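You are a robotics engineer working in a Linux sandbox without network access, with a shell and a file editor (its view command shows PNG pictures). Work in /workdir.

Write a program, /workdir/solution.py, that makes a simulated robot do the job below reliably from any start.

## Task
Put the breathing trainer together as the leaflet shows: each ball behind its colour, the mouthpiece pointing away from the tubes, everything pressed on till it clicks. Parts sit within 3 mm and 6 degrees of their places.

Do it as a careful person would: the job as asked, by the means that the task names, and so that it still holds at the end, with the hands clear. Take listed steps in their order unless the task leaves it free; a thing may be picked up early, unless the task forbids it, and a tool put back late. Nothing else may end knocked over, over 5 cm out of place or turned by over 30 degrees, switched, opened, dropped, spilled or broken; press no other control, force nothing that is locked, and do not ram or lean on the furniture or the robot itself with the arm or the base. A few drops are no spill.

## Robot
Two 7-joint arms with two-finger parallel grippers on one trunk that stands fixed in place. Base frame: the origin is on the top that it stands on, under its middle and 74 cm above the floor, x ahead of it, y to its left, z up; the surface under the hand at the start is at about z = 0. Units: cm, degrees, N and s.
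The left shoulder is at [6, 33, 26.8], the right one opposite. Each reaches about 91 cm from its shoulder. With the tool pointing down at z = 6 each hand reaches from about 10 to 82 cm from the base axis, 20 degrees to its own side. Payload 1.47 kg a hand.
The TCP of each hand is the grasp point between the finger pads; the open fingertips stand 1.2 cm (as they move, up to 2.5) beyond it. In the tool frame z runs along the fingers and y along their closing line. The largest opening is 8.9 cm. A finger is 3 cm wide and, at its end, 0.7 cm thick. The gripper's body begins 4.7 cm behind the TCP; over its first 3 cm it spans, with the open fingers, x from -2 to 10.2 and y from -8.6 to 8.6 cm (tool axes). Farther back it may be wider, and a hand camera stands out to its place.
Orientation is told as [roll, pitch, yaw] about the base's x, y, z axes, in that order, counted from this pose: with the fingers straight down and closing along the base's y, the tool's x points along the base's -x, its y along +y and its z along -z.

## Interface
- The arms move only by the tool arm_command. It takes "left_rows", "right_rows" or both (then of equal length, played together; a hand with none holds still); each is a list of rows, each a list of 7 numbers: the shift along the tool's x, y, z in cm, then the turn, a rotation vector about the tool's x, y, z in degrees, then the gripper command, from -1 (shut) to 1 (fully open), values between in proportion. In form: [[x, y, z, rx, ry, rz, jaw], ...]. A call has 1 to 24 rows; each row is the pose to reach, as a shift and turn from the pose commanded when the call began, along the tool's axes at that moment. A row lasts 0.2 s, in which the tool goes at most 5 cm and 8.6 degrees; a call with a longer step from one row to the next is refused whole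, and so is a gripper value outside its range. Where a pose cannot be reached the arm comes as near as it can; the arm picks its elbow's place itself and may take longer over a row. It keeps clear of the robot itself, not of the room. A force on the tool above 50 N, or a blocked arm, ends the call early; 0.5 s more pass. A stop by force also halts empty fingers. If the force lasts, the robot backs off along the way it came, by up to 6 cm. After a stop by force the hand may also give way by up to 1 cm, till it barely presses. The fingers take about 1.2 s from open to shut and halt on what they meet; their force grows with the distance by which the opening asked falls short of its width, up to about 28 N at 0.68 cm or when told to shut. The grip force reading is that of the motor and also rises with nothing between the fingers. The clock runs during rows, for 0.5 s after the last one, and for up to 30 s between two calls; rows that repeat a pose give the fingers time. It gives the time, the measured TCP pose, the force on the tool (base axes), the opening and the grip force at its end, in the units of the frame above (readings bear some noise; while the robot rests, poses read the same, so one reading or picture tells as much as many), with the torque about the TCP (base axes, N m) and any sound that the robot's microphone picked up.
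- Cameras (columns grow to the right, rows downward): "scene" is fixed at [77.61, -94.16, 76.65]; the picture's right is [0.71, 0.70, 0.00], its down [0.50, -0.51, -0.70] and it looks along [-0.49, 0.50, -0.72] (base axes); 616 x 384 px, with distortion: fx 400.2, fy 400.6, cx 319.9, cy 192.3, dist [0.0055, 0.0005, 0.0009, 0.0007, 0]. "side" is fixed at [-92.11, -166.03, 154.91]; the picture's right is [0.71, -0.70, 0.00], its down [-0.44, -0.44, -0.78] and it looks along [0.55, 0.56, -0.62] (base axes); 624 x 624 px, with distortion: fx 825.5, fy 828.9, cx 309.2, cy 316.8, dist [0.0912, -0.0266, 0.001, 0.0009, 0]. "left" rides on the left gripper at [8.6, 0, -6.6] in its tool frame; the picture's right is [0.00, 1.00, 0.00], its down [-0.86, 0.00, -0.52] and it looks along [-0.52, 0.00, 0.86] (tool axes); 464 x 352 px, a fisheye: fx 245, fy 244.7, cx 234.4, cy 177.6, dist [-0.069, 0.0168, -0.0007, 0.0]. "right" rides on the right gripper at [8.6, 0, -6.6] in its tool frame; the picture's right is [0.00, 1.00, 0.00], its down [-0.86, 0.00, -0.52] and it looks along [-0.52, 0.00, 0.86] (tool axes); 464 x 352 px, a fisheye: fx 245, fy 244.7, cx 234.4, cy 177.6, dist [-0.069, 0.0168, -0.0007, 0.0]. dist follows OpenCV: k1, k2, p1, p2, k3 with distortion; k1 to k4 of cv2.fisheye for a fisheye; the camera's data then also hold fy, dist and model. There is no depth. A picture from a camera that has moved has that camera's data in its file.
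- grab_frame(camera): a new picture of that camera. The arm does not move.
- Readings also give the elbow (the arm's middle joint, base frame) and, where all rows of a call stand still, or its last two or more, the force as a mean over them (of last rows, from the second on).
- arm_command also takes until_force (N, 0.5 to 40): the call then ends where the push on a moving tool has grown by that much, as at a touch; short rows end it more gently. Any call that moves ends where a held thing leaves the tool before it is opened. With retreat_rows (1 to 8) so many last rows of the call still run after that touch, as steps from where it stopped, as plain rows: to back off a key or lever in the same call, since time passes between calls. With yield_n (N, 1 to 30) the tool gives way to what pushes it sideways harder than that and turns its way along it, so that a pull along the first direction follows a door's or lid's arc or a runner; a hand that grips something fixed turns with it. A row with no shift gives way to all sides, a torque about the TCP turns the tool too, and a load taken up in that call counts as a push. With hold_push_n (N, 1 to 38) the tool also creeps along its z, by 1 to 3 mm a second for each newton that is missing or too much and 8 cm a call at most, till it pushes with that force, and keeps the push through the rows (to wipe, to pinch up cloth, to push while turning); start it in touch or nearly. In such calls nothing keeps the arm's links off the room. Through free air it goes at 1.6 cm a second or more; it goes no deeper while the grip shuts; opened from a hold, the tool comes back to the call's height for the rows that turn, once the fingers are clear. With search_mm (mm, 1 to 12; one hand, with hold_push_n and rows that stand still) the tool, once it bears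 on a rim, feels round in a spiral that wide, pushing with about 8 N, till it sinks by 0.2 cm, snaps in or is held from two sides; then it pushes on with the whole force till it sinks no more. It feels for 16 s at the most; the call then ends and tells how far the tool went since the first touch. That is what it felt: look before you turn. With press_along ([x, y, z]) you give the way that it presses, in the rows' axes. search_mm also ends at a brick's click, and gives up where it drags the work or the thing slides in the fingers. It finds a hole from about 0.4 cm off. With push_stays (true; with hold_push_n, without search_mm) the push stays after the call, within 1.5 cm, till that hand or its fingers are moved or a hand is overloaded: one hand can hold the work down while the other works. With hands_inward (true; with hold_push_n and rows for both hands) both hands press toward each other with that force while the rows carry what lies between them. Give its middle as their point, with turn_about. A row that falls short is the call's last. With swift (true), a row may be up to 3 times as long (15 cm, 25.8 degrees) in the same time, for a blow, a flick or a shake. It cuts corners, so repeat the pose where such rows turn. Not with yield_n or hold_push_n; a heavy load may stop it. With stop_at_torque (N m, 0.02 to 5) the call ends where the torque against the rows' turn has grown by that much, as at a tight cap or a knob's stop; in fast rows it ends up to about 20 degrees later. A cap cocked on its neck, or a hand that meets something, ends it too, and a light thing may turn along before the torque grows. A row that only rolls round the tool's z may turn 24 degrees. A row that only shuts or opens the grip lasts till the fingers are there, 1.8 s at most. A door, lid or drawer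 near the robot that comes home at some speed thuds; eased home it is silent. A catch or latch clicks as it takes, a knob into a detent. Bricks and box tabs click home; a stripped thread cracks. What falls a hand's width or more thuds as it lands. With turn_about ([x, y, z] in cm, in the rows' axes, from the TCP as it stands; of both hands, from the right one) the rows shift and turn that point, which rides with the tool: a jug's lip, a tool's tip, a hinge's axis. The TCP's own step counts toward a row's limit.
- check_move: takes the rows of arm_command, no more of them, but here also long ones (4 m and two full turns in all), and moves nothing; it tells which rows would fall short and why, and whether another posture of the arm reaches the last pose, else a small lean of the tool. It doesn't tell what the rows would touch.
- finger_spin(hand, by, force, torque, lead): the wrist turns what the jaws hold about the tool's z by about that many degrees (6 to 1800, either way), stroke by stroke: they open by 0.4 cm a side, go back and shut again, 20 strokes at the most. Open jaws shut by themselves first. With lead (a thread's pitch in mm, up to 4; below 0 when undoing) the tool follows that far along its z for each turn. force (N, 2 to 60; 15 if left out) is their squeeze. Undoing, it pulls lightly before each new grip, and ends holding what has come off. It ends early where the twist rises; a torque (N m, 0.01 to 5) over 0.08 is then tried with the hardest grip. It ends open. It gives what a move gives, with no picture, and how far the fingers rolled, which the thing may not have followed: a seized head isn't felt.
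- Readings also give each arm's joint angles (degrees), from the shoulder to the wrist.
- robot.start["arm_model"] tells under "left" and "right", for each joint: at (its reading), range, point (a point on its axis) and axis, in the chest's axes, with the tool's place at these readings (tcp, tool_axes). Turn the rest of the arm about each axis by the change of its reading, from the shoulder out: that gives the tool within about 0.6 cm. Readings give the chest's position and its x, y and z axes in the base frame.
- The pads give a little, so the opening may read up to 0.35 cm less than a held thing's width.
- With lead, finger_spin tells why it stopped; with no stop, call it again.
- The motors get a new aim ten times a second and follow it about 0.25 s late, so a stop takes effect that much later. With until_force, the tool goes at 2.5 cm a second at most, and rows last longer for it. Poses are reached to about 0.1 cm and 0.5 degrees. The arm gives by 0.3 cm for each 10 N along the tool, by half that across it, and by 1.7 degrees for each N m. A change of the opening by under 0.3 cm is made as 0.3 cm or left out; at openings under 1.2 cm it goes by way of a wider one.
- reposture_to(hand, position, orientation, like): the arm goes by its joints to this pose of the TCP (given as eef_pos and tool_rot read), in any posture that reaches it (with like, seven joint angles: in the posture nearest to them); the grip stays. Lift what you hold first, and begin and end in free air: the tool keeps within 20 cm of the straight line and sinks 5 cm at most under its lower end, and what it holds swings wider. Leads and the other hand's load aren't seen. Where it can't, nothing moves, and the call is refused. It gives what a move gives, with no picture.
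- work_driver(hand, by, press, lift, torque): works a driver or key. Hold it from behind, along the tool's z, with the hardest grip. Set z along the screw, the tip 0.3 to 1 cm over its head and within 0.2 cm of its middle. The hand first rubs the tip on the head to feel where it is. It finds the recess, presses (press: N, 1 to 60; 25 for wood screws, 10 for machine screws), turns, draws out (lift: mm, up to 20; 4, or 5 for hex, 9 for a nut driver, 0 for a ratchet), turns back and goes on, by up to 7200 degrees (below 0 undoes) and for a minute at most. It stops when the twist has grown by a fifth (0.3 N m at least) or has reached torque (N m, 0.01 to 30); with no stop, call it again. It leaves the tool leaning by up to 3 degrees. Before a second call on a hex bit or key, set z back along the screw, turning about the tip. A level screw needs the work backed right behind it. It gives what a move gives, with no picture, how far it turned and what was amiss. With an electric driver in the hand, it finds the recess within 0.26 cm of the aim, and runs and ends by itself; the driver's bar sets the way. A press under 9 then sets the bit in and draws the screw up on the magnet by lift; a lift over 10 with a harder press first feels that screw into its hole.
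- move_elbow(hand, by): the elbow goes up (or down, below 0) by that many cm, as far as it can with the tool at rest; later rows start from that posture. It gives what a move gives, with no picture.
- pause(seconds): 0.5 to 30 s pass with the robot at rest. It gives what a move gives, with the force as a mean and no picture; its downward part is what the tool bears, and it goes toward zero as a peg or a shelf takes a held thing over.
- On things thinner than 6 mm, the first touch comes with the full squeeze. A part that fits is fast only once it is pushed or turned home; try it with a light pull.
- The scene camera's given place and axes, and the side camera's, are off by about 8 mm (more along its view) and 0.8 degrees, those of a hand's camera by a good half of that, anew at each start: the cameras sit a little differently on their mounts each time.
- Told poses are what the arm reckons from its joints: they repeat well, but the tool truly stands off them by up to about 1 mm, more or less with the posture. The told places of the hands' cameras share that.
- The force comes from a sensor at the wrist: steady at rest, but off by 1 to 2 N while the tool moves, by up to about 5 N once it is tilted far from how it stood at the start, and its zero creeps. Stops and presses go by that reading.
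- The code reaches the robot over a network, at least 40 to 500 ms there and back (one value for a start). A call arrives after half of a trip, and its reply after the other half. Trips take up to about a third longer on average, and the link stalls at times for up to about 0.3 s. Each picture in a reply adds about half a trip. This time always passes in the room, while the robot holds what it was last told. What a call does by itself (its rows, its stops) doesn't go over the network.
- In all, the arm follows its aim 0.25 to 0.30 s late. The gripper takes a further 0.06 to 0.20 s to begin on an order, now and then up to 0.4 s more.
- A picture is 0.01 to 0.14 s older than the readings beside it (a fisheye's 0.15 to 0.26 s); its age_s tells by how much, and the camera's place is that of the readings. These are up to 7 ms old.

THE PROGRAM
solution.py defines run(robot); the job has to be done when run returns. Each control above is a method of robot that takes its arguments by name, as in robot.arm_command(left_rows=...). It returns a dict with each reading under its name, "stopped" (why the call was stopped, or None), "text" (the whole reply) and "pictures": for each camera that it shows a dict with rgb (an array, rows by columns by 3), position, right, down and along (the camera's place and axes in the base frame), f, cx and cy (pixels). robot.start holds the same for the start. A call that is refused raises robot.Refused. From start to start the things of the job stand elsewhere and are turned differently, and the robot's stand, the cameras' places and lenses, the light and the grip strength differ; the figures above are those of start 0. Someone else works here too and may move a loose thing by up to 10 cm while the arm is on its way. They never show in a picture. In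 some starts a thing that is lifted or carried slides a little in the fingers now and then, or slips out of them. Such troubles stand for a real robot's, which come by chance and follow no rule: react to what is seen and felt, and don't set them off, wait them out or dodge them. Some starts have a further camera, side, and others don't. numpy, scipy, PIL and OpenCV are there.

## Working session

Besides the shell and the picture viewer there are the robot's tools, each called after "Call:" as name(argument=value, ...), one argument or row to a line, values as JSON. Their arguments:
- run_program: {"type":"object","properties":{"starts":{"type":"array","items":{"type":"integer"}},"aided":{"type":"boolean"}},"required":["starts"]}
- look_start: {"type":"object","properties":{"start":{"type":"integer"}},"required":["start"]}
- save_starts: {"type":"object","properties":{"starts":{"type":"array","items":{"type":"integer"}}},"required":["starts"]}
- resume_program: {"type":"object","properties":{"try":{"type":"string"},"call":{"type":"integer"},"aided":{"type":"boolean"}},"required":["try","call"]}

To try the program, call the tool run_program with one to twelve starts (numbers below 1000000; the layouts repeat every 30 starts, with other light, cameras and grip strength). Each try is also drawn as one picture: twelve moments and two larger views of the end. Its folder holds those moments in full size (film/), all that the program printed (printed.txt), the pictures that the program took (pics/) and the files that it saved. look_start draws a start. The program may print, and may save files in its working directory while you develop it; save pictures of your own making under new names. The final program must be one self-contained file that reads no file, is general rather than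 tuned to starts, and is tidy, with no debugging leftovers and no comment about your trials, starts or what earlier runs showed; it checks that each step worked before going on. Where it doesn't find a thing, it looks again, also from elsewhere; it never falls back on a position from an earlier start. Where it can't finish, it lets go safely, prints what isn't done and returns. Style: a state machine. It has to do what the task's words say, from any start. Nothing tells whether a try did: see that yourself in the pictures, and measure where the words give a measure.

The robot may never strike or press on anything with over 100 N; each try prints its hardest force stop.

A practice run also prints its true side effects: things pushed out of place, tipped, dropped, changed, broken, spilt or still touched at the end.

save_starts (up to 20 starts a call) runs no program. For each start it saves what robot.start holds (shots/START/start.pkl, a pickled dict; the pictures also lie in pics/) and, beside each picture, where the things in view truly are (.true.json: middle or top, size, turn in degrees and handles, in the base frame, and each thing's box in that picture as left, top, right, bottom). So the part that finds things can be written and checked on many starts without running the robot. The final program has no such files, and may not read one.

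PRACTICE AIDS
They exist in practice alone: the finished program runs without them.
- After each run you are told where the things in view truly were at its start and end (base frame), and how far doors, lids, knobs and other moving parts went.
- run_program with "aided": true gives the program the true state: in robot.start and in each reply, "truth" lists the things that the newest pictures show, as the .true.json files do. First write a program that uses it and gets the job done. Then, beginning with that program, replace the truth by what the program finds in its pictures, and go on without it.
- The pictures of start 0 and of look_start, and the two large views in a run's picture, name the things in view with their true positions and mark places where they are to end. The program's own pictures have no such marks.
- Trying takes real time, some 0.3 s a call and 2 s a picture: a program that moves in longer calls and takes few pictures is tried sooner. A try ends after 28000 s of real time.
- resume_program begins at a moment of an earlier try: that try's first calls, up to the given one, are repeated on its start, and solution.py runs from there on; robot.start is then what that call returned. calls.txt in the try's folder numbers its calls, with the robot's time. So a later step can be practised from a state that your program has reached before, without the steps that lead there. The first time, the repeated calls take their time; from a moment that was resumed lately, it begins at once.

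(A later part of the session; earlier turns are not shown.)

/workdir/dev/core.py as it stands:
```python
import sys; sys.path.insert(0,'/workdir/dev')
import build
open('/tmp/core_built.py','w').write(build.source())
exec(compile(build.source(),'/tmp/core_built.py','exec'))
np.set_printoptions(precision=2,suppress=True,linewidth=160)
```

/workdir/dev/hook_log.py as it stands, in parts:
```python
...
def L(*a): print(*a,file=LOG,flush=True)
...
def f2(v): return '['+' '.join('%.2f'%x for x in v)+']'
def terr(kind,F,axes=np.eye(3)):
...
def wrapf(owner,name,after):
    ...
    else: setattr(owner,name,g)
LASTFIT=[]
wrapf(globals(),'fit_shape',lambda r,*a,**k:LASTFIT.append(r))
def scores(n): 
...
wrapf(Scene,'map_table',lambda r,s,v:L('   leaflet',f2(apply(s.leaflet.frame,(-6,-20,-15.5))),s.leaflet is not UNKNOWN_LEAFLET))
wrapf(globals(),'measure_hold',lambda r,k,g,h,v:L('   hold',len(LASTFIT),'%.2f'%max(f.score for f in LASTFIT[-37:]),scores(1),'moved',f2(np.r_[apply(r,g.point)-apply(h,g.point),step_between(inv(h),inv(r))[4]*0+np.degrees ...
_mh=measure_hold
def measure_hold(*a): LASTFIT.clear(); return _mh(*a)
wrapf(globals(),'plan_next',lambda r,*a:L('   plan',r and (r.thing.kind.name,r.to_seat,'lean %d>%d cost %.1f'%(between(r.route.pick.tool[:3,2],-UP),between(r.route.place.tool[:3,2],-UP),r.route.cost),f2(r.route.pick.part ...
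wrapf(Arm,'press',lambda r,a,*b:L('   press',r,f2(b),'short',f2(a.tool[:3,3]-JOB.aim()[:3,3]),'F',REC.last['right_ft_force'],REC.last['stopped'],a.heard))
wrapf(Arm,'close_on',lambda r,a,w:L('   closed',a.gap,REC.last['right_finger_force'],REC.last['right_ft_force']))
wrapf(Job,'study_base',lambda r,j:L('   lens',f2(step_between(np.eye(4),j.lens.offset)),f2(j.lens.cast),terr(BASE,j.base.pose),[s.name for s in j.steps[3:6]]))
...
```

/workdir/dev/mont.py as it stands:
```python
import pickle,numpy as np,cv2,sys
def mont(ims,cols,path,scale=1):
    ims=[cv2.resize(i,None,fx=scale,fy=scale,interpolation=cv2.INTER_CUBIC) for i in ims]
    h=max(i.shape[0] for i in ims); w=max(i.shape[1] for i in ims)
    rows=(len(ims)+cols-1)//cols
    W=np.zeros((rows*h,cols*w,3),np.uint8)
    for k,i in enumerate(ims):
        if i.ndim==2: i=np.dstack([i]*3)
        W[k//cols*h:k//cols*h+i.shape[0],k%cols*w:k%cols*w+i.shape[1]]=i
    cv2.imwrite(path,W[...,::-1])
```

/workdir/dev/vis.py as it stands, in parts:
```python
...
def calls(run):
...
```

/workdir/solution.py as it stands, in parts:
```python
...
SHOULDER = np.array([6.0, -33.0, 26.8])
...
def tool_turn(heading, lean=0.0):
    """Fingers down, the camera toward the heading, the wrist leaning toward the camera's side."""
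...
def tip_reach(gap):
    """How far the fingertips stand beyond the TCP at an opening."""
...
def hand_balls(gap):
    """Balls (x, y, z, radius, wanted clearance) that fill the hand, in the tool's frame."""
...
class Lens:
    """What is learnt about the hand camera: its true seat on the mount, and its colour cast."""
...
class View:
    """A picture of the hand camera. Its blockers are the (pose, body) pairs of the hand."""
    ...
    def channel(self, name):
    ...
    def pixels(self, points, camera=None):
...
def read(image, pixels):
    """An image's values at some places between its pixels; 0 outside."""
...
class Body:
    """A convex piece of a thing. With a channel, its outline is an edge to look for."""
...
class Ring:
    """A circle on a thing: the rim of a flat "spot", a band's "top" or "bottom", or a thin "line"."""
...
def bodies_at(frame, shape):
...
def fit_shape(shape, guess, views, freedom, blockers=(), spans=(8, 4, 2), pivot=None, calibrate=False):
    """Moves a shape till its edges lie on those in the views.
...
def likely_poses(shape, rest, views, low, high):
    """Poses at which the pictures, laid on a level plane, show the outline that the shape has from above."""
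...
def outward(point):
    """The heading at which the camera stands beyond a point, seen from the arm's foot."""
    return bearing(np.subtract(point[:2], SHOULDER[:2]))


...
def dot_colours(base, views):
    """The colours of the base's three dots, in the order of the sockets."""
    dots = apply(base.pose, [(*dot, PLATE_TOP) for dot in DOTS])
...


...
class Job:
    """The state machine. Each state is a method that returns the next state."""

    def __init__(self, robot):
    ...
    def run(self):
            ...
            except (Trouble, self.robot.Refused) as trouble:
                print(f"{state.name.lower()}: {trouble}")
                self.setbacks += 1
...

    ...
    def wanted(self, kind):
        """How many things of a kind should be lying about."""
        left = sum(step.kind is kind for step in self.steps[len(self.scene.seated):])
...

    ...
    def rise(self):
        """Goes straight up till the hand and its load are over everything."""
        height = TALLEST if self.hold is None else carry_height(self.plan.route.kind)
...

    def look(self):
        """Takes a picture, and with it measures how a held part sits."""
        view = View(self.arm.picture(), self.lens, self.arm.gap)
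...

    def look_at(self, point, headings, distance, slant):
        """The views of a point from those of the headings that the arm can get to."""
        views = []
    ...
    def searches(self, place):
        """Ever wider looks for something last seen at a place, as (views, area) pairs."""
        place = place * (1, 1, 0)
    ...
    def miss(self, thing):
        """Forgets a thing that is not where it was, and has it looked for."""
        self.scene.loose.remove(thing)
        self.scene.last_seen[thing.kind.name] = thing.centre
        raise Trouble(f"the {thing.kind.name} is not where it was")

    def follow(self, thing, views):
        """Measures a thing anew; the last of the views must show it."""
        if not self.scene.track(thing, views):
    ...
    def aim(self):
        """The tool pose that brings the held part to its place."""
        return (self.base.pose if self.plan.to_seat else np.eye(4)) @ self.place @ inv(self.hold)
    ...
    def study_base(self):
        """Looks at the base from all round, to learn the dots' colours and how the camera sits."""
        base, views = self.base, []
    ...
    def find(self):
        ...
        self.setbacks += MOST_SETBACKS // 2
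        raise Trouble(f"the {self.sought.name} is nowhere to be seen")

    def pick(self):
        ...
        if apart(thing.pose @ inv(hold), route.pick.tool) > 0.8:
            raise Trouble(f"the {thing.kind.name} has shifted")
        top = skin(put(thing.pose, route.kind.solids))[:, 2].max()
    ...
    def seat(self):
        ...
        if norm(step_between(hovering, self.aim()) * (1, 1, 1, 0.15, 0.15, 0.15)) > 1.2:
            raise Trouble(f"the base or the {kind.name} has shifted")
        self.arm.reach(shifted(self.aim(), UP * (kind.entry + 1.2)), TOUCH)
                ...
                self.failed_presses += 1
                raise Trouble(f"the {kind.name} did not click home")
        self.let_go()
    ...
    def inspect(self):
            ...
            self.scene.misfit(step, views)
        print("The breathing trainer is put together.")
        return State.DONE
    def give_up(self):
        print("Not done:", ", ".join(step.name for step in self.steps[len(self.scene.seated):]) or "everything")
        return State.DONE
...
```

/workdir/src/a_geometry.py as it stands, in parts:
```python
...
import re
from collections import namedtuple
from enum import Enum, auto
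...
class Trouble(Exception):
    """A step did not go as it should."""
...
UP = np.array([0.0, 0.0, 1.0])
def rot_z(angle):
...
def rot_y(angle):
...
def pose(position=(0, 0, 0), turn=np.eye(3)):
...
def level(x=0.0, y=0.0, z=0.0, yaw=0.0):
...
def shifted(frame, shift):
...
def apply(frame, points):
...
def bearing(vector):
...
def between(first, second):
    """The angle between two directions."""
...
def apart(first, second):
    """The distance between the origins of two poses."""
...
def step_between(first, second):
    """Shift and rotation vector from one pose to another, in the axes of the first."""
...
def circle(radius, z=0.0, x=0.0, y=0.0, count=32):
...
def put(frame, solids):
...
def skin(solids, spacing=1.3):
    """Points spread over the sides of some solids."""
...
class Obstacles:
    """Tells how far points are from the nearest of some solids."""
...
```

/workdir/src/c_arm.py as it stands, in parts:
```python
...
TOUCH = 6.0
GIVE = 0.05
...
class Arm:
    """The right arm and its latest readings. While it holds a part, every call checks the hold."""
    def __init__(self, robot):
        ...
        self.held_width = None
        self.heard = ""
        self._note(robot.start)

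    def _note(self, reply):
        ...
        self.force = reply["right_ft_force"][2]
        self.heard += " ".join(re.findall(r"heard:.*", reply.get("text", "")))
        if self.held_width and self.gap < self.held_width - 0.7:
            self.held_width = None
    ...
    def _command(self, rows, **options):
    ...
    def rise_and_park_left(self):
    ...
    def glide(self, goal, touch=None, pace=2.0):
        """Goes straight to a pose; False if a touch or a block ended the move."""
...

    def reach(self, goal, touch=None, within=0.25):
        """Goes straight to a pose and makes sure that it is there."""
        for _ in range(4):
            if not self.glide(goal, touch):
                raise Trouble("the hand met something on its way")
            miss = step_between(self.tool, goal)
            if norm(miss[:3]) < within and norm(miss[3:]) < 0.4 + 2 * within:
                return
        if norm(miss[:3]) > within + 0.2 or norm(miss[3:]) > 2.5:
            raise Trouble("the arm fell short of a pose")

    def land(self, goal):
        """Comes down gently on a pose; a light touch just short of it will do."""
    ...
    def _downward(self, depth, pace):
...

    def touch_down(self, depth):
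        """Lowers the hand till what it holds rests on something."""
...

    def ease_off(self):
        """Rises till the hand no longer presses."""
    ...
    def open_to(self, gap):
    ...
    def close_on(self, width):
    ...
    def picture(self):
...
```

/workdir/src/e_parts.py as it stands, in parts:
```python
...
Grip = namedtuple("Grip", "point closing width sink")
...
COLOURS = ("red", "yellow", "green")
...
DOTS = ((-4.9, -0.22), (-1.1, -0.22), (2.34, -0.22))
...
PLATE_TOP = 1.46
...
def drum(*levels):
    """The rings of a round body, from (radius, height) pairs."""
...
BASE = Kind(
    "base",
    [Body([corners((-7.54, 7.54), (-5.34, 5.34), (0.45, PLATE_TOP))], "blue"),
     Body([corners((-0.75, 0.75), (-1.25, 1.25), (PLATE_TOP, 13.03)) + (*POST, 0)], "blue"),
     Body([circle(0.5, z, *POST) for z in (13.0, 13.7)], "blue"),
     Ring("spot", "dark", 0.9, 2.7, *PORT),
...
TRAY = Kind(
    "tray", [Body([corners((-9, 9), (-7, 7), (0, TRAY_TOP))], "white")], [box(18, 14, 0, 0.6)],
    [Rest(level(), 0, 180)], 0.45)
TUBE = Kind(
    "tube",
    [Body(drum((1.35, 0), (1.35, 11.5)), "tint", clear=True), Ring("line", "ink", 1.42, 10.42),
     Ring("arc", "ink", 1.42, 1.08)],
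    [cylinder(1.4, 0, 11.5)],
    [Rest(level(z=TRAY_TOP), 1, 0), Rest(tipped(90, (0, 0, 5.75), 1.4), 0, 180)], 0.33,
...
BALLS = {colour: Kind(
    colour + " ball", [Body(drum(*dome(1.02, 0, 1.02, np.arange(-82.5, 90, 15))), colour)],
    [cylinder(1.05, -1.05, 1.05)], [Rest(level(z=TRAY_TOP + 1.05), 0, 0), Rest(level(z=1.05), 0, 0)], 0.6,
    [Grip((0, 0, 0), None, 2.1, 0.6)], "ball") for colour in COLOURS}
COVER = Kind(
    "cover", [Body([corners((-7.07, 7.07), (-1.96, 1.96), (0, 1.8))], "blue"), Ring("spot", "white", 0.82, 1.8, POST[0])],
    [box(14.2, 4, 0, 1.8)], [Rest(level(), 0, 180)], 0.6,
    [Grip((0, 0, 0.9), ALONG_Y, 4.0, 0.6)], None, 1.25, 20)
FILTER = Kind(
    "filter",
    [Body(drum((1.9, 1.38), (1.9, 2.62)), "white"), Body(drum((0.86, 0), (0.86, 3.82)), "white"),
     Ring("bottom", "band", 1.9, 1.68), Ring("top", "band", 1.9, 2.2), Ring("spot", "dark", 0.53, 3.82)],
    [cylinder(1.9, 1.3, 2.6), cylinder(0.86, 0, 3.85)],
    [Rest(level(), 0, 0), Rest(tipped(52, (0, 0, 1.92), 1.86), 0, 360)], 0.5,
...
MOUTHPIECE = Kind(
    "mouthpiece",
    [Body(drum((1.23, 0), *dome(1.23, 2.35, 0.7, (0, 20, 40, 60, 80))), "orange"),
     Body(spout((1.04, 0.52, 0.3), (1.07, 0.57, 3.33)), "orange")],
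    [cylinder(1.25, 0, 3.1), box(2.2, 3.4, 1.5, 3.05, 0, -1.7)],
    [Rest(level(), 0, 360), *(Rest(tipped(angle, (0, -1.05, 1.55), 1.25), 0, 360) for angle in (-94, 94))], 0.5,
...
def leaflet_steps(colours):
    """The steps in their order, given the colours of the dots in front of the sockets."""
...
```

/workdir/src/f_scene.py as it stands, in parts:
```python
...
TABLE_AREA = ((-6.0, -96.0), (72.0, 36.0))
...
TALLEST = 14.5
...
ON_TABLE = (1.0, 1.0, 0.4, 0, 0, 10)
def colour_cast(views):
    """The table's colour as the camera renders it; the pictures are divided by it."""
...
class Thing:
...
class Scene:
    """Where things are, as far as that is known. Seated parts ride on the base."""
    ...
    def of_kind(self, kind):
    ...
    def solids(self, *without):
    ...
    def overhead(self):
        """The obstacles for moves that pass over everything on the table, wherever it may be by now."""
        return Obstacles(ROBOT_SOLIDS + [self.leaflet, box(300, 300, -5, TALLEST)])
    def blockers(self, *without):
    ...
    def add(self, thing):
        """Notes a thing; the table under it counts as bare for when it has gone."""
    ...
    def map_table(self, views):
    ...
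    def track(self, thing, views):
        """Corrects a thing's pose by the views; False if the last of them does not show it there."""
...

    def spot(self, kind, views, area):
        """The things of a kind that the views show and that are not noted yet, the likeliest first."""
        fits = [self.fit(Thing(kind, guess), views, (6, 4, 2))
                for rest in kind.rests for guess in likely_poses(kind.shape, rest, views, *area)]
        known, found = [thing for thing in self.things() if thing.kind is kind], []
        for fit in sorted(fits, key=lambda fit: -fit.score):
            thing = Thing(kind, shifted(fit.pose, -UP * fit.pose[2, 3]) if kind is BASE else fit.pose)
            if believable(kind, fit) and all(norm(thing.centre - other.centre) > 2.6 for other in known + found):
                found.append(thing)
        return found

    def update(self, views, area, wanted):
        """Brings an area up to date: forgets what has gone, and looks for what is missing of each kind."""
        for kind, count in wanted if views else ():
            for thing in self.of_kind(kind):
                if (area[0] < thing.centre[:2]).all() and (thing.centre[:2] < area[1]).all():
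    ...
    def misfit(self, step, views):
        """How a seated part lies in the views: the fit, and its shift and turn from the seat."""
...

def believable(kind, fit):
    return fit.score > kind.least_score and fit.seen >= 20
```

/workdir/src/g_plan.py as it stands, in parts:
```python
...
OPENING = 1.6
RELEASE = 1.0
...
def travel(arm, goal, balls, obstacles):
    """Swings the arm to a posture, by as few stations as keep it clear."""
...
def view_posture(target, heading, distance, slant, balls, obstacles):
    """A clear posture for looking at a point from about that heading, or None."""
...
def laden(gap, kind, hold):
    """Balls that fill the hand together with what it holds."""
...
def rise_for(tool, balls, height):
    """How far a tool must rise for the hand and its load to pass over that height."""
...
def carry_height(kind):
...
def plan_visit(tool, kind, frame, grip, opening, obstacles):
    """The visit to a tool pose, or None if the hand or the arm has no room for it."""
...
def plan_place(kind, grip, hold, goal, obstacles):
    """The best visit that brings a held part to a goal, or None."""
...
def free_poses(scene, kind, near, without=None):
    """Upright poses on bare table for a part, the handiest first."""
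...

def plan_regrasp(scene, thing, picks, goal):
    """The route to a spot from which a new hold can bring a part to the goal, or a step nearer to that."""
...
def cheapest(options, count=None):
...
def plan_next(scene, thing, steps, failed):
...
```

View /tmp/a.png

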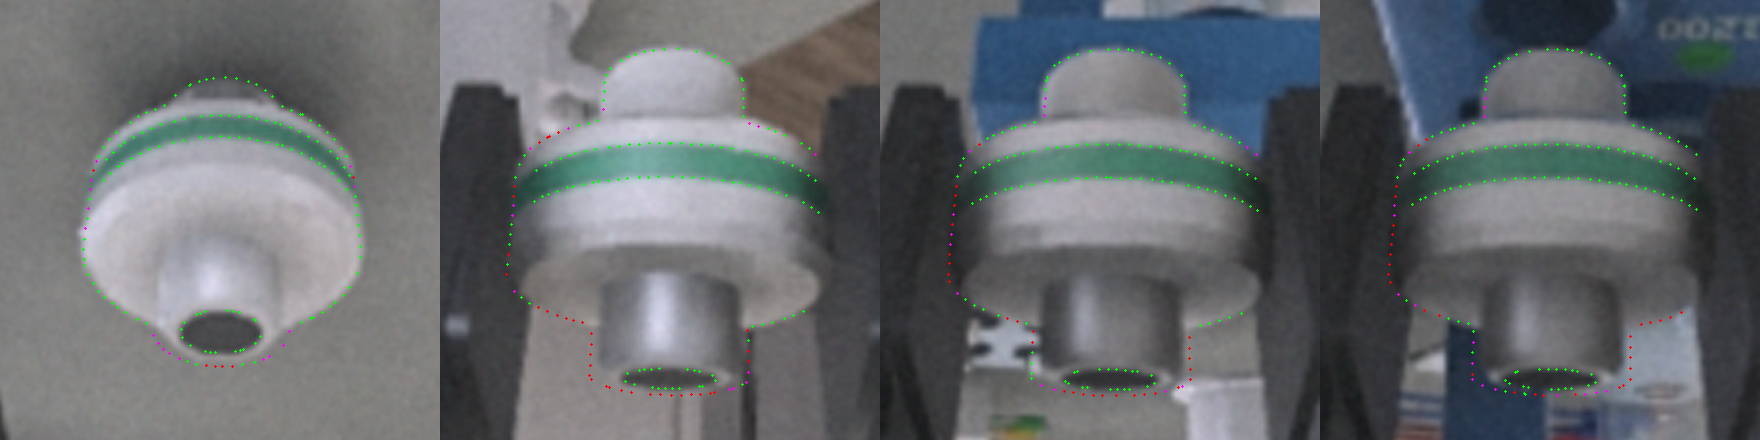

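```bash
cd /workdir/dev; cat > t.py <<'E'
from vis import *
C=calls('012_start31')
for n,c in enumerate(C[1:],1):
    if isinstance(c[2],str): print(n,'REF',c[2][:200]); continue
    t=c[2].get('text','')
    if 'at its end' in t: print(n,c[0],c[2]['right_joint angles'],c[2]['right_eef_pos'],[l for l in t.split('\n') if 'at its end' in l][0][:200])
print(C[0]['arm_model']['right'])
E
python3 t.py | cut -c1-900 | head -30; sed -n 14,60p ../runs/012_start31/log.txt | cut -c1-160
```

```text
144 arm_command [-10.3, -109.8, -54.1, 181.9, -62.5, 100.3, 42.3] [17.06, -48.53, 12.09] right hand out of reach, approached as far as the arm can: row 2 (row 2: joint 2, 4 at its end (1 is at the shoulder); short by 0.0 cm and 0.0 degrees)
{'at': [-86.91, -14.81, -1.65, 124.49, -0.43, 70.26, 91.57], 'range': [[-175.0, 175.0], [-116.0, 118.0], [-175.0, 175.0], [-3.0, 181.0], [-175.0, 175.0], [-95.0, 178.0], [-175.0, 175.0]], 'point': [[6.0, -33.0, 0.0], [6.0, -33.0, 0.0], [5.6, -25.52, 28.33], [5.72, -30.59, 29.67], [6.66, -65.44, 25.43], [6.66, -65.44, 25.43], [6.88, -73.05, 15.74]], 'axis': [[0.0, 0.0, 1.0], [0.9985, 0.0539, 0.0], [-0.0138, 0.2553, 0.9668], [0.9996, 0.0261, 0.0074], [0.027, -0.9412, -0.3368], [0.9996, 0.0286, 0.0003], [0.0003, -0.001, -1.0]], 'slides': [False, False, False, False, False, False, False], 'tcp': [6.88, -73.06, 0.76], 'tool_axes': [[-1.0, -0.0012, -0.0003], [-0.0012, 1.0, -0.001], [0.0003, -0.001, -1.0]]}
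   lens [-0.41 0.42 -0.98 -0.11 0.12 0.12] [1.02 1.02 0.95] err [0.11 -0.03 -0.05] dyaw 0.7 ['red ball', 'yellow ball', 'green ball']
CHOOSE call 34 t None cpu 14
FIND call 34 t None cpu 14
   spot tube 2 views [1.00 1.00 1.00 0.87 0.60]  ['err [0.10 0.14 0.14] tilt 0.0/0', 'err [0.11 0.10 0.08] tilt 0.0/0', 'err [0.08 0.04 0.12] tilt 0.0/0', 'err 
CHOOSE call 40 t None cpu 15
   plan ('tube', True, 'lean 11>11 cost 1.3', '[33.91 -34.40 0.73]', '[14.49 -44.94 1.65]')
PICK call 40 t None cpu 19
   track tube True 0.54/95 err [0.10 0.14 -0.04] tilt 0.0/0
   track tube True 0.62/166 0.55/262 err [0.03 0.20 -0.10] tilt 0.0/0
   closed 2.8 27.7 [-0.1, -0.2, 0.9]
CARRY call 51 t 92.5 cpu 19
   hold 1 0.65 0.65/131 moved [-0.26 -0.00 0.08 -0.77 -0.47 -0.00] gap 2.8 err [-0.36 -0.14 0.15] tilt 1.0/1
SEAT call 54 t 95.9 cpu 19
   hold 1 0.51 0.51/135 moved [0.02 -0.01 -0.02 0.56 -0.29 0.00] gap 2.8 err [-0.33 -0.18 0.12] tilt 0.4/1
   track base True 0.98/129 err [0.15 0.01 -0.05] dyaw 0.6
   hold 1 0.53 0.53/132 moved [0.02 0.01 -0.01 -1.12 0.24 0.00] gap 2.8 err [-0.26 -0.11 0.16] tilt 0.8/1
   track base True 0.90/156 0.89/285 err [0.13 0.04 -0.05] dyaw 0.6
   press False [0.85 22.00 0.00] short [-0.03 -0.06 0.60] F [0.2, 0.2, 0.7] stopped in row 14 (right hand): the force on the tool changed by as much as was aske
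   !! Trouble the tube did not click home | call 63 tool [14.62 -45.13 13.02] gap 2.8 stopped in row 14 (right hand): the force on the tool changed by as much a
RECOVER call 63 t 111.3 cpu 19
CHOOSE call 64 t 113.4 cpu 19
CARRY call 64 t 113.4 cpu 19
   hold 1 0.50 0.50/134 moved [0.05 -0.01 -0.03 0.61 -1.40 -0.00] gap 2.8 err [-0.25 -0.13 0.13] tilt 1.2/1
SEAT call 67 t 115.8 cpu 19
   hold 1 0.55 0.55/147 moved [0.00 -0.00 -0.01 0.49 -0.13 0.00] gap 2.8 err [-0.26 -0.20 0.12] tilt 0.4/1
   track base True 0.98/136 err [0.18 -0.02 -0.05] dyaw 0.7
   hold 1 0.54 0.54/132 moved [-0.04 0.02 0.05 -1.07 -0.04 0.00] gap 2.8 err [-0.29 -0.08 0.12] tilt 1.2/1
   track base True 0.93/156 0.87/292 err [0.14 0.04 -0.05] dyaw 0.7
   press False [0.85 26.00 1.00] short [0.56 -0.09 0.46] F [-3.1, 0.7, 7.7] None 
   !! Trouble the tube did not click home | call 74 tool [15.21 -45.15 12.90] gap 2.76 None [-3.1, 0.7, 7.7]
RECOVER call 74 t 143.2 cpu 20
CHOOSE call 75 t 145.3 cpu 20
CARRY call 75 t 145.3 cpu 20
   hold 1 0.56 0.56/128 moved [-0.15 -0.02 -0.12 1.06 2.26 -0.00] gap 2.76 err [-0.32 -0.15 0.06] tilt 2.6/3
SEAT call 78 t 147.8 cpu 20
   hold 1 0.50 0.50/129 moved [-0.03 -0.00 0.04 -0.02 0.11 -0.00] gap 2.76 err [-0.30 -0.10 0.13] tilt 0.3/1
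   track base True 0.99/124 err [0.16 0.02 -0.05] dyaw -0.2
   hold 1 0.49 0.49/130 moved [-0.03 0.02 0.02 -1.14 -0.16 0.00] gap 2.76 err [-0.35 0.00 0.15] tilt 0.9/1
   track base True 0.90/156 0.88/278 err [0.12 0.07 -0.05] dyaw -0.2
   press False [0.85 30.00 1.00] short [-0.06 -0.61 0.49] F [2.9, 1.3, 8.9] None 
   !! Trouble the tube did not click home | call 85 tool [14.87 -45.70 12.82] gap 2.72 None [2.9, 1.3, 8.9]
RECOVER call 85 t 175.3 cpu 20
CHOOSE call 86 t 177.4 cpu 20
CARRY call 86 t 177.4 cpu 20
   hold 37 0.63 0.13/129 moved [-1.11 0.00 0.83 0.52 -6.11 -0.05] gap 2.72 err [-1.84 -0.07 1.14] tilt 6.1/1
SEAT call 89 t 180.7 cpu 21
   hold 1 0.54 0.54/130 moved [-0.12 0.01 0.11 0.05 -0.29 0.00] gap 2.72 err [-2.01 -0.12 1.24] tilt 0.5/6
```

```bash
cd /workdir; python3 - <<'E'
p='src/e_parts.py'; s=open(p).read()
s=s.replace('''    [Body(drum((1.9, 1.38), (1.9, 2.62)), "white"), Body(drum((0.86, 0), (0.86, 3.82)), "white"),
     Ring("bottom", "band", 1.9, 1.68), Ring("top", "band", 1.9, 2.2), Ring("spot", "dark", 0.53, 3.82)],
''','''    [Body(drum((1.86, 1.45), (1.86, 2.72)), "white"), Body(drum((0.87, 0), (0.87, 1.5)), "white"),
     Body(drum((0.74, 2.7), (0.74, 3.85))), Ring("bottom", "band", 1.86, 1.8), Ring("top", "band", 1.86, 2.2),
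     Ring("spot", "dark", 0.52, 3.85)],
''')
open(p,'w').write(s)

p='src/f_scene.py'; s=open(p).read()
old=s[s.index('    def spot(self'):s.index('    def update(self')]
new='''    def spot(self, kind, views, area):
        """The things of a kind that the views show and that are not noted yet, the likeliest first."""
        fits = [self.fit(Thing(kind, guess), views, (6, 4, 2))
                for rest in kind.rests for guess in likely_poses(kind.shape, rest, views, *area)]
        known, found = [thing for thing in self.things() if thing.kind is kind], []
        for fit in sorted(fits, key=lambda fit: -fit.score):
            thing = Thing(kind, shifted(fit.pose, -UP * fit.pose[2, 3]) if kind is BASE else fit.pose)
            if all(norm(thing.centre - other.centre) > 2.6 for other in known + found):
                if believable(kind, fit):
                    found.append(thing)
                elif believable(kind, fit, 0.6):
                    self.last_seen.setdefault(kind.name, thing.centre)
        return found

'''
s=s.replace(old,new)
s=s.replace('''def believable(kind, fit):
    return fit.score > kind.least_score and fit.seen >= 20
''','''def believable(kind, fit, strictness=1.0):
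    return fit.score > kind.least_score * strictness and fit.seen >= 20


class Hold:
    """How a part sits in the fingers: its pose in the tool's frame.

    The camera sees it a little off that pose. This bias is learnt from a first view, before the part is lifted.
    """

    def __init__(self, route, frame, view, blockers):
        self.kind, self.grip, self.pose, self.bias = route.kind, route.grip, frame, np.eye(4)
        first = self._fit(view, blockers, (0.3, 0.2, 0.3, 1, 1, 0 if self.kind.form else 1))
        self.first_score = first.score
        if believable(self.kind, first):
            self.bias = first.pose @ inv(frame)

    def _fit(self, view, blockers, freedom, slide=np.eye(4), spans=(6, 3, 2)):
        pivot = view.tool @ pose(apply(self.bias @ self.pose, self.grip.point))
        guess = pivot @ slide @ inv(pivot) @ view.tool @ self.bias @ self.pose
        turns = self.kind.form != "ball"
        fit = fit_shape(self.kind.shape, guess, [view], np.multiply(freedom, (1, 1, 1, turns, turns, turns)),
                        blockers, spans, pivot)
        return fit._replace(pose=inv(view.tool) @ fit.pose)

    def update(self, view, blockers):
        """Follows a slide between the pads, if the view clearly shows one."""
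        freedom = (0.3, 0, 0.3, 0, 3, 0)
        best = self._fit(view, blockers, freedom)
        if best.score < 0.7 * self.first_score:
            for x, z, tip in product((0, -0.6, 0.6), (0, -0.6, 0.6, 1.2), (0, -12, 12)):
                fit = self._fit(view, blockers, freedom, pose((x, 0, z), rot_y(tip)), (10, 5, 2))
                if fit.score > max(best.score + 0.03, 0.8 * self.first_score):
                    best = fit
        frame, marks = inv(self.bias) @ best.pose, [(0, 0, 0), self.grip.point]
        if believable(self.kind, best) and norm(apply(frame, marks) - apply(self.pose, marks), axis=1).max() > 0.2:
            self.pose = frame
''')
open(p,'w').write(s)

p='src/c_arm.py'; s=open(p).read()
old=s[s.index('    def touch_down(self'):s.index('    def ease_off')]
new='''    def sink(self, depth, force):
        """Goes slowly straight down till it pushes with a force; False if it met none within the depth."""
        return not self._command(self._downward(depth + force * GIVE, 0.08), until_force=force)

'''
s=s.replace(old,new)
s=s.replace('''        self.heard = ""
        self._note(robot.start)''','''        self.clicked = False
        self._note(robot.start)''')
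s=s.replace('''        self.heard += " ".join(re.findall(r"heard:.*", reply.get("text", "")))
''','''        self.clicked |= bool(re.search(r"heard:.*(snap|click)", reply.get("text", "")))
''')
s=s.replace('''    def reach(self, goal, touch=None, within=0.25):
        """Goes straight to a pose and makes sure that it is there."""
        for _ in range(4):
            if not self.glide(goal, touch):
                raise Trouble("the hand met something on its way")
            miss = step_between(self.tool, goal)
            if norm(miss[:3]) < within and norm(miss[3:]) < 0.4 + 2 * within:
                return
        if norm(miss[:3]) > within + 0.2 or norm(miss[3:]) > 2.5:
            raise Trouble("the arm fell short of a pose")
''','''    def reach(self, goal, touch=None, within=0.25, tip=(0, 0, 0)):
        """Goes straight to a pose and makes sure that a point of the tool, its tip, is there."""
        target = apply(goal, tip)
        for _ in range(4):
            if not self.glide(goal, touch):
                raise Trouble("the hand met something on its way")
            miss, twist = target - apply(self.tool, tip), norm(step_between(self.tool, goal)[3:])
            if twist < 0.9:
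                if norm(miss) < within:
                    return
                goal = shifted(self.tool, miss)
        if norm(miss) > within + 0.25 or twist > 2.5:
            raise Trouble("the arm fell short of a pose")
''')
open(p,'w').write(s)

p='src/g_plan.py'; s=open(p).read()
s=s.replace('''def plan_regrasp(''','''def plan_parking(scene, hold, near):
    """The visit that puts a held part down on some bare table."""
    obstacles = Obstacles(scene.solids())
    for spot in free_poses(scene, hold.kind, near)[:96]:
        visit = plan_place(hold.kind, hold.grip, hold.pose, spot, obstacles)
        if visit:
            return visit
    return None


def plan_push(kind, frame, obstacles):
    """The visit that sets the shut fingertips on the top of a part, or None."""
    top = apply(frame, UP * skin(kind.solids)[:, 2].max())
    tools = (pose(top + UP * (0.6 + 0.015 * lean), tool_turn(heading, lean)) @ level(z=-tip_reach(0))
             for lean in (0, 11, 22, 31) for heading in range(0, 360, 15))
    visits = (plan_visit(tool, kind, frame, Grip(None, None, 0.0, 0.0), 0.0, obstacles) for tool in tools)
    return cheapest(visit._replace(cost=visit.cost + between(visit.tool[:3, 2], -UP) / 8) for visit in visits if visit)


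def plan_regrasp(''')
open(p,'w').write(s)
E
cat > src/h_job.py <<'E'
# ---------------------------------------------------------------- the job

SURVEY_SPOTS = ((26, -74), (33, -56), (24, -38), (33, -20), (24, -2), (30, 12))
# Where to feel for a seat's opening: along and across the pads, which hold a part true only across.
PROBES = ((0, 0), (0.25, 0), (-0.25, 0), (0, 0.25), (0, -0.25), (0.3, 0.27), (-0.3, -0.27), (0.3, -0.27),
          (-0.3, 0.27), (0.55, 0), (-0.55, 0))
MOST_SETBACKS = 10


class State(Enum):
    PREPARE = auto()
    SURVEY = auto()
    STUDY_BASE = auto()
    CHOOSE = auto()
    FIND = auto()
    PICK = auto()
    CARRY = auto()
    ALIGN = auto()
    DROP_IN = auto()
    PRESS_ON = auto()
    SET_DOWN = auto()
    CHECK = auto()
    PUSH_HOME = auto()
    RECOVER = auto()
    INSPECT = auto()
    GIVE_UP = auto()
    DONE = auto()


def outward(point):
    """The heading at which the camera stands beyond a point, seen from the arm's foot."""
    return bearing(np.subtract(point[:2], SHOULDER[:2]))


def around(point, reach):
    return point[:2] - reach, point[:2] + reach


def dot_colours(base, views):
    """The colours of the base's three dots, in the order of the sockets."""
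    dots = apply(base.pose, [(*dot, PLATE_TOP) for dot in DOTS])
    strength = {colour: sum(read(view.channel(colour), view.pixels(dots)).clip(0) for view in views)
                for colour in COLOURS}
    return max(permutations(COLOURS), key=lambda order: sum(strength[colour][i] for i, colour in enumerate(order)))


def ball_colour(frame, view):
    """How much a view's picture looks like a ball, not like the blue base, at a place in a tube."""
    points = apply(frame, np.vstack([circle(0.3, 0.3), circle(0.6, 0.3)]))
    return np.median(read(view.channel("paint"), view.pixels(points)))


class Job:
    """The state machine. Each state is a method that returns the next state."""

    def __init__(self, robot):
        self.robot, self.arm, self.lens, self.scene = robot, Arm(robot), Lens(robot.start), Scene()
        self.survey_views = []
        self.steps = []
        self.plan = None
        self.hold = None
        self.place = None
        self.sought = None
        self.maybe_in_seat = False
        self.setbacks = 0
        self.failed_picks = []

    def run(self):
        state = State.PREPARE
        while state is not State.DONE:
            try:
                state = getattr(self, state.name.lower())()
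            except (Trouble, self.robot.Refused) as trouble:
                print(f"{state.name.lower()}: {trouble}")
                self.setbacks += 1
                state = State.RECOVER if self.setbacks <= MOST_SETBACKS else State.GIVE_UP

    # ---- helpers

    @property
    def step(self):
        return self.steps[len(self.scene.seated)]

    @property
    def base(self):
        return self.scene.of_kind(BASE)[0]

    def wanted(self, kind):
        """How many things of a kind should be lying about."""
        left = sum(step.kind is kind for step in self.steps[len(self.scene.seated):])
        held = bool(self.hold) and self.plan.thing.kind is kind
        return (1 if kind is BASE or kind is TRAY else left) - held

    def hand(self):
        gap = round(self.arm.gap, 1)
        return laden(gap, self.hold.kind, self.hold.pose) if self.hold else hand_balls(gap)

    def way_obstacles(self):
        low = self.hold and carry_height(self.hold.kind) < TALLEST
        return Obstacles(self.scene.solids()) if low else self.scene.overhead()

    def swing_to(self, joints):
        travel(self.arm, joints, self.hand(), self.way_obstacles())

    def rise(self):
        """Goes straight up till the hand and its load are over everything."""
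        rise = max(rise_for(self.arm.tool, self.hand(), carry_height(self.hold.kind) if self.hold else TALLEST),
                   rise_for(self.arm.tool, hand_balls(round(self.arm.gap, 1)), TALLEST))
        if rise > 0.3:
            self.arm.reach(shifted(self.arm.tool, UP * rise), within=1.0)

    def look(self):
        """Takes a picture, and with it measures how a held part sits."""
        view = View(self.arm.picture(), self.lens, self.arm.gap)
        if self.hold:
            self.hold.update(view, self.scene.blockers())
            view.blockers += bodies_at(view.tool @ self.hold.pose, self.hold.kind.shape)
        return view

    def look_at(self, point, headings, distance, slant):
        """The views of a point from those of the headings that the arm can get to."""
        views = []
        for heading in headings:
            joints = view_posture(point, heading, distance, slant, self.hand(), self.way_obstacles())
            if joints is not None:
                self.swing_to(joints)
                views.append(self.look())
        return views

    def look_over_table(self):
        spots = SURVEY_SPOTS if self.arm.tool[1, 3] < SHOULDER[1] else SURVEY_SPOTS[::-1]
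        return [view for spot in spots for view in self.look_at(np.r_[spot, 0], [outward(spot) / 2], 42, 0)]

    def searches(self, place):
        """Ever wider looks for something last seen at a place, as (views, area) pairs."""
        place = place * (1, 1, 0)
        yield self.look_at(place + 4 * UP, outward(place) + np.array([-50, 50]), 27, 22), around(place, 16)
        yield self.look_over_table(), TABLE_AREA
        cells = self.scene.grid.points()[10::22, 10::22][ndimage.maximum_filter(self.scene.bare, 9)[10::22, 10::22]]
        for cell in sorted(cells, key=lambda cell: norm(cell - place)):
            yield self.look_at(cell + 4 * UP, [outward(cell)], 25, 15), around(cell, 13)

    def miss(self, thing):
        """Forgets a thing that is not where it was, and has it looked for."""
        self.scene.loose.remove(thing)
        self.scene.last_seen[thing.kind.name] = thing.centre
        raise Trouble(f"the {thing.kind.name} is not where it was")

    def follow(self, thing, views):
        """Measures a thing anew; the last of the views must show it."""
        if not self.scene.track(thing, views):
            self.miss(thing)

    def aim(self):
        """The tool pose that brings the held part to its place."""
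        return (self.base.pose if self.plan.to_seat else np.eye(4)) @ self.place @ inv(self.hold.pose)

    def height(self):
        """How far the held part is above its place."""
        return self.arm.tool[2, 3] - self.aim()[2, 3]

    def let_go(self):
        self.arm.ease_off()
        width, self.hold = self.hold.grip.width, None
        self.arm.open_to(width + RELEASE)
        self.rise()

    def step_done(self):
        self.scene.seated.append(self.step)
        self.maybe_in_seat, self.setbacks, self.failed_picks = False, 0, []
        return State.CHOOSE

    def feel_into_seat(self):
        """Lowers the held part lightly, at one spot after another, till it sinks into its seat."""
        entry, rim = self.step.kind.entry, 0.0
        along, across = rot_z(bearing(self.aim()[:3, 1]) - 90).T[:2]
        for x, y in PROBES:
            self.arm.reach(shifted(self.aim(), x * along + y * across + UP * (max(entry, rim) + 0.35)), TOUCH,
                           within=0.1, tip=self.hold.pose[:3, 3])
            if not self.arm.sink(self.height() + 0.6, TOUCH):
                raise Trouble(f"the {self.hold.kind.name} met nothing at its seat")
            if self.arm.clicked or self.height() < max(0.55 * entry, rim - 0.6 * entry):
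                return
            rim = rim or self.height()
            self.arm.glide(shifted(self.arm.tool, UP * 0.35))
        raise Trouble(f"the {self.hold.kind.name} did not find its seat")

    # ---- states

    def prepare(self):
        self.arm.rise_and_park_left()
        return State.SURVEY

    def survey(self):
        views = self.survey_views = self.look_over_table()
        self.lens.cast = colour_cast(views)
        self.scene.map_table(views)
        self.scene.update(views, TABLE_AREA, [(BASE, 1)])
        return State.CHOOSE

    def study_base(self):
        """Looks at the base from all round, to learn the dots' colours and how the camera sits."""
        base, views = self.base, []
        for heading, distance, slant in ((-170, 24, 20), (-90, 24, 20), (0, 24, 20), (-90, 38, 0)):
            views += self.look_at(base.centre, [bearing(base.pose[:3, 0]) + heading], distance, slant)
            if not believable(BASE, fit_shape(BASE.shape, base.pose, views[-1:], ON_TABLE, spans=(12, 8, 4, 2))):
                self.miss(base)
        self.lens.offset = np.eye(4)
        fit = fit_shape(BASE.shape, shifted(base.pose, -UP * base.pose[2, 3]), views, (1, 1, 0, 0, 0, 10),
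                        spans=(12, 8, 4, 3, 2), calibrate=True)
        if fit.score < BASE.least_score + 0.1:
            self.miss(base)
        base.pose = fit.pose
        self.steps = leaflet_steps(dot_colours(base, views))
        kinds = [TRAY, COVER, FILTER, MOUTHPIECE, *BALLS.values()]
        self.scene.update(self.survey_views, TABLE_AREA, [(kind, 1) for kind in kinds])
        return State.CHOOSE

    def choose(self):
        if not self.scene.of_kind(BASE) and not (self.hold and self.plan.thing.kind is BASE):
            self.sought = BASE
            return State.FIND
        if not self.steps:
            return State.STUDY_BASE
        if self.hold:
            return State.CARRY
        if self.maybe_in_seat:
            return State.CHECK
        if len(self.scene.seated) == len(self.steps):
            return State.INSPECT
        things = self.scene.of_kind(self.step.kind)
        if not things:
            self.sought = self.step.kind
            return State.FIND
        for thing in sorted(things, key=lambda thing: apart(thing.pose, self.base.pose)):
            self.plan = plan_next(self.scene, thing, self.steps, self.failed_picks)
            if self.plan:
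                return State.PICK
        self.miss(things[0])

    def find(self):
        kinds = [BASE, TRAY, COVER, FILTER, MOUTHPIECE, *BALLS.values(), TUBE] if self.steps else [BASE]
        trays = self.scene.of_kind(TRAY)
        place = trays[0].centre if trays else np.r_[SURVEY_SPOTS[2], 0]
        for views, area in self.searches(self.scene.last_seen.get(self.sought.name, place)):
            self.scene.update(views, area, [(kind, self.wanted(kind)) for kind in kinds])
            if self.scene.of_kind(self.sought):
                return State.CHOOSE
        self.setbacks += MOST_SETBACKS // 2
        raise Trouble(f"the {self.sought.name} is nowhere to be seen")

    def pick(self):
        thing, route = self.plan.thing, self.plan.route
        hold = inv(route.pick.tool) @ route.pick.part
        self.arm.open_to(route.grip.width + OPENING)
        self.swing_to(route.pick.hover)
        views = [self.look()]
        self.follow(thing, views)
        if apart(thing.pose @ inv(hold), route.pick.tool) > 0.8:
            raise Trouble(f"the {thing.kind.name} has shifted")
        top = skin(put(thing.pose, route.kind.solids))[:, 2].max()
        tool = thing.pose @ inv(hold)
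        self.arm.reach(shifted(tool, UP * rise_for(tool, self.hand(), top - 0.5)), TOUCH)
        self.follow(thing, views + [self.look()])
        self.failed_picks.append(route.pick.tool)
        self.arm.land(thing.pose @ inv(hold))
        self.arm.close_on(route.grip.width)
        self.failed_picks.pop()
        hold = inv(self.arm.tool) @ thing.pose
        hold = shifted(hold, apply(hold, route.grip.point) * (0, -1, 0))
        self.hold = Hold(route, hold, self.look(), self.scene.blockers(thing))
        self.scene.loose.remove(thing)
        self.rise()
        return State.CARRY

    def carry(self):
        self.look()
        hold, obstacles = self.hold, Obstacles(self.scene.solids())
        goal = self.base.pose @ self.step.release if self.plan.to_seat else self.plan.route.place.part
        visit = plan_place(hold.kind, hold.grip, hold.pose, goal, obstacles)
        if not visit:
            self.plan = self.plan._replace(to_seat=False)
            visit = (plan_parking(self.scene, hold, self.arm.tool[:3, 3])
                     or plan_place(hold.kind, hold.grip, hold.pose, self.plan.route.pick.part, obstacles))
            if not visit:
                raise Trouble(f"there is no place to put the {hold.kind.name}")
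        self.place = inv(self.base.pose) @ visit.part if self.plan.to_seat else visit.part
        self.swing_to(visit.hover)
        return State.ALIGN if self.plan.to_seat else State.SET_DOWN

    def align(self):
        kind, hovering = self.step.kind, self.aim()
        views = [self.look()]
        self.follow(self.base, views)
        if norm(step_between(hovering, self.aim()) * (1, 1, 1, 0.15, 0.15, 0.15)) > 1.2:
            raise Trouble(f"the base or the {kind.name} has shifted")
        self.arm.reach(shifted(self.aim(), UP * (kind.entry + 1.4)), TOUCH)
        self.follow(self.base, views + [self.look()])
        return State.PRESS_ON if kind.force else State.DROP_IN

    def drop_in(self):
        self.arm.land(self.aim())
        self.maybe_in_seat = True
        self.let_go()
        return State.CHECK

    def press_on(self):
        kind, self.arm.clicked = self.step.kind, False
        self.feel_into_seat()
        for force in (kind.force + 5, kind.force + 13):
            if not self.arm.clicked:
                self.arm.sink(max(self.height(), 0) + 0.1, force)
        if not self.arm.clicked:
            self.follow(self.base, [self.look()])
            if apart(self.arm.tool @ self.hold.pose, self.base.pose @ self.step.seat) > 0.4 + kind.entry / 2:
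                raise Trouble(f"the {kind.name} did not go home")
        self.maybe_in_seat = True
        self.let_go()
        return self.step_done() if self.arm.clicked else State.CHECK

    def set_down(self):
        thing = self.plan.thing
        self.look()
        self.arm.reach(shifted(self.aim(), UP * 1.4), TOUCH)
        self.look()
        self.arm.reach(shifted(self.aim(), UP * 0.5), TOUCH, within=0.15)
        if not self.arm.sink(1.3, 2.5):
            raise Trouble(f"the {thing.kind.name} did not come to rest")
        thing.pose = self.place
        self.scene.add(thing)
        self.setbacks += 1
        self.let_go()
        return State.CHOOSE if self.setbacks <= MOST_SETBACKS else State.GIVE_UP

    def check(self):
        """Looks whether a part that has left the hand without a click is in its seat."""
        step = self.step
        for heading in (-90, -120):
            centre = apply(self.base.pose @ step.seat, step.kind.shape[0].centre)
            views = self.look_at(centre, [bearing(self.base.pose[:3, 0]) + heading], 22, 40)
            self.follow(self.base, views)
            if step.kind.form == "ball":
                if ball_colour(self.base.pose @ step.seat, views[0]) > -0.02:
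                    return self.step_done()
            else:
                fit, offset = self.scene.misfit(step, views)
                if believable(step.kind, fit) and norm(offset[:2]) < 0.5 and norm(offset[3:]) < 8:
                    return State.PUSH_HOME
        self.maybe_in_seat = False
        self.scene.last_seen.setdefault(step.kind.name, centre)
        return State.CHOOSE

    def push_home(self):
        """Presses with the shut fingertips on a part that stands in its seat."""
        kind = self.step.kind
        visit = plan_push(kind, self.base.pose @ self.step.seat, Obstacles(self.scene.solids()))
        if not visit:
            raise Trouble(f"there is no room to press on the {kind.name}")
        self.arm.open_to(0)
        self.swing_to(visit.hover)
        self.arm.reach(shifted(visit.tool, UP * kind.entry), TOUCH)
        self.arm.clicked = False
        self.arm.sink(kind.entry + 1.0, 36)
        self.rise()
        if not self.arm.clicked:
            raise Trouble(f"the {kind.name} did not click home")
        return self.step_done()

    def recover(self):
        if self.hold and not self.arm.held_width:
            self.scene.last_seen[self.plan.thing.kind.name] = apply(self.arm.tool, self.hold.pose[:3, 3])
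            self.hold, self.maybe_in_seat = None, self.plan.to_seat
        if not self.hold and self.arm.jaw == -1 and self.arm.gap > 0.5:
            self.arm.open_to(self.arm.gap + RELEASE)
        self.rise()
        return State.CHOOSE if self.survey_views else State.PREPARE

    def inspect(self):
        views = self.look_at(self.base.centre + 5 * UP, bearing(self.base.pose[:3, 0]) + np.array([-130, -50]), 24, 35)
        self.follow(self.base, views)
        for step in self.steps:
            self.scene.misfit(step, views)
        print("The breathing trainer is put together.")
        return State.DONE

    def give_up(self):
        """Puts down what is held, takes the hand clear and tells what is left."""
        with suppress(Trouble, self.robot.Refused):
            visit = self.hold and self.arm.held_width and plan_parking(self.scene, self.hold, self.arm.tool[:3, 3])
            if visit:
                self.rise()
                self.swing_to(visit.hover)
        with suppress(Trouble, self.robot.Refused):
            if self.hold and self.arm.held_width:
                self.arm.glide(shifted(self.arm.tool, -UP * self.arm.tool[2, 3]), touch=3)
        with suppress(Trouble, self.robot.Refused):
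            self.hold = None
            self.arm.open_to(self.arm.gap + RELEASE)
            self.rise()
        print("Not done:", ", ".join(step.name for step in self.steps[len(self.scene.seated):]) or "everything")
        return State.DONE


def run(robot):
    Job(robot).run()
E
sed -i 's/^from collections import namedtuple/from collections import namedtuple\nfrom contextlib import suppress/' src/a_geometry.py
python3 - <<'E'
p='/workdir/dev/hook_log.py'; s=open(p).read()
a=s.index("wrapf(globals(),'measure_hold'"); b=s.index("wrapf(globals(),'plan_next'")
s=s[:a]+'''def dmove(h,a,b):
    return f2(np.r_[apply(b,h.grip.point)-apply(a,h.grip.point),np.degrees(Rotation.from_matrix(b[:3,:3]@a[:3,:3].T).as_rotvec())])
_init=Hold.__init__; _upd=Hold.update
def hinit(h,route,frame,v,bl):
    _init(h,route,frame,v,bl); L('   hold0',scores(1),'bias',dmove(h,h.pose,h.bias@h.pose),terr(h.kind,v.tool@h.pose,v.tool[:3,:3]))
def hupd(h,v,bl):
    LASTFIT.clear(); old=h.pose; _upd(h,v,bl); f=LASTFIT[0]; n=len(LASTFIT); LASTFIT.clear()
    L('   hold',n,'%.2f/%d'%(f.score,f.seen),'saw',dmove(h,old,inv(h.bias)@inv(v.tool)@f.pose),'' if old is h.pose else 'SLID '+dmove(h,old,h.pose),'gap',JOB.arm.gap,terr(h.kind,v.tool@h.pose,v.tool[:3,:3]),'n',REC.n)
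Hold.__init__=hinit; Hold.update=hupd
wrapf(globals(),'ball_colour',lambda r,f,v:L('   ballcolour %.3f'%r,'others',f2([_bc(JOB.base.pose@s.seat,v) for s in JOB.steps[3:6]]),terr(JOB.step.kind,f)))
'''+s[b:]
s=s.replace("LASTFIT=[]","LASTFIT=[]; _bc=ball_colour")
a=s.index("wrapf(Arm,'press'"); b=s.index("wrapf(Arm,'close_on'")
s=s[:a]+'''wrapf(Arm,'sink',lambda r,a,*b:L('   sink',r,f2(b),'short',f2(apply(a.tool,JOB.hold.pose[:3,3])-apply(JOB.aim(),JOB.hold.pose[:3,3])) if JOB.hold else f2(a.tool[:3,3]),'F',REC.last['right_ft_force'],'CLICK' if 'heard' in REC.last['text'] else '',re.findall('heard:.*',REC.last['text']),'n',REC.n))
'''+s[b:]
open(p,'w').write(s)
E
python3 dev/build.py log; python3 -c "import ast;ast.parse(open('solution.py').read())"; cd dev; python3 -c "from core import *; print('ok')"
```

```text
ok
```

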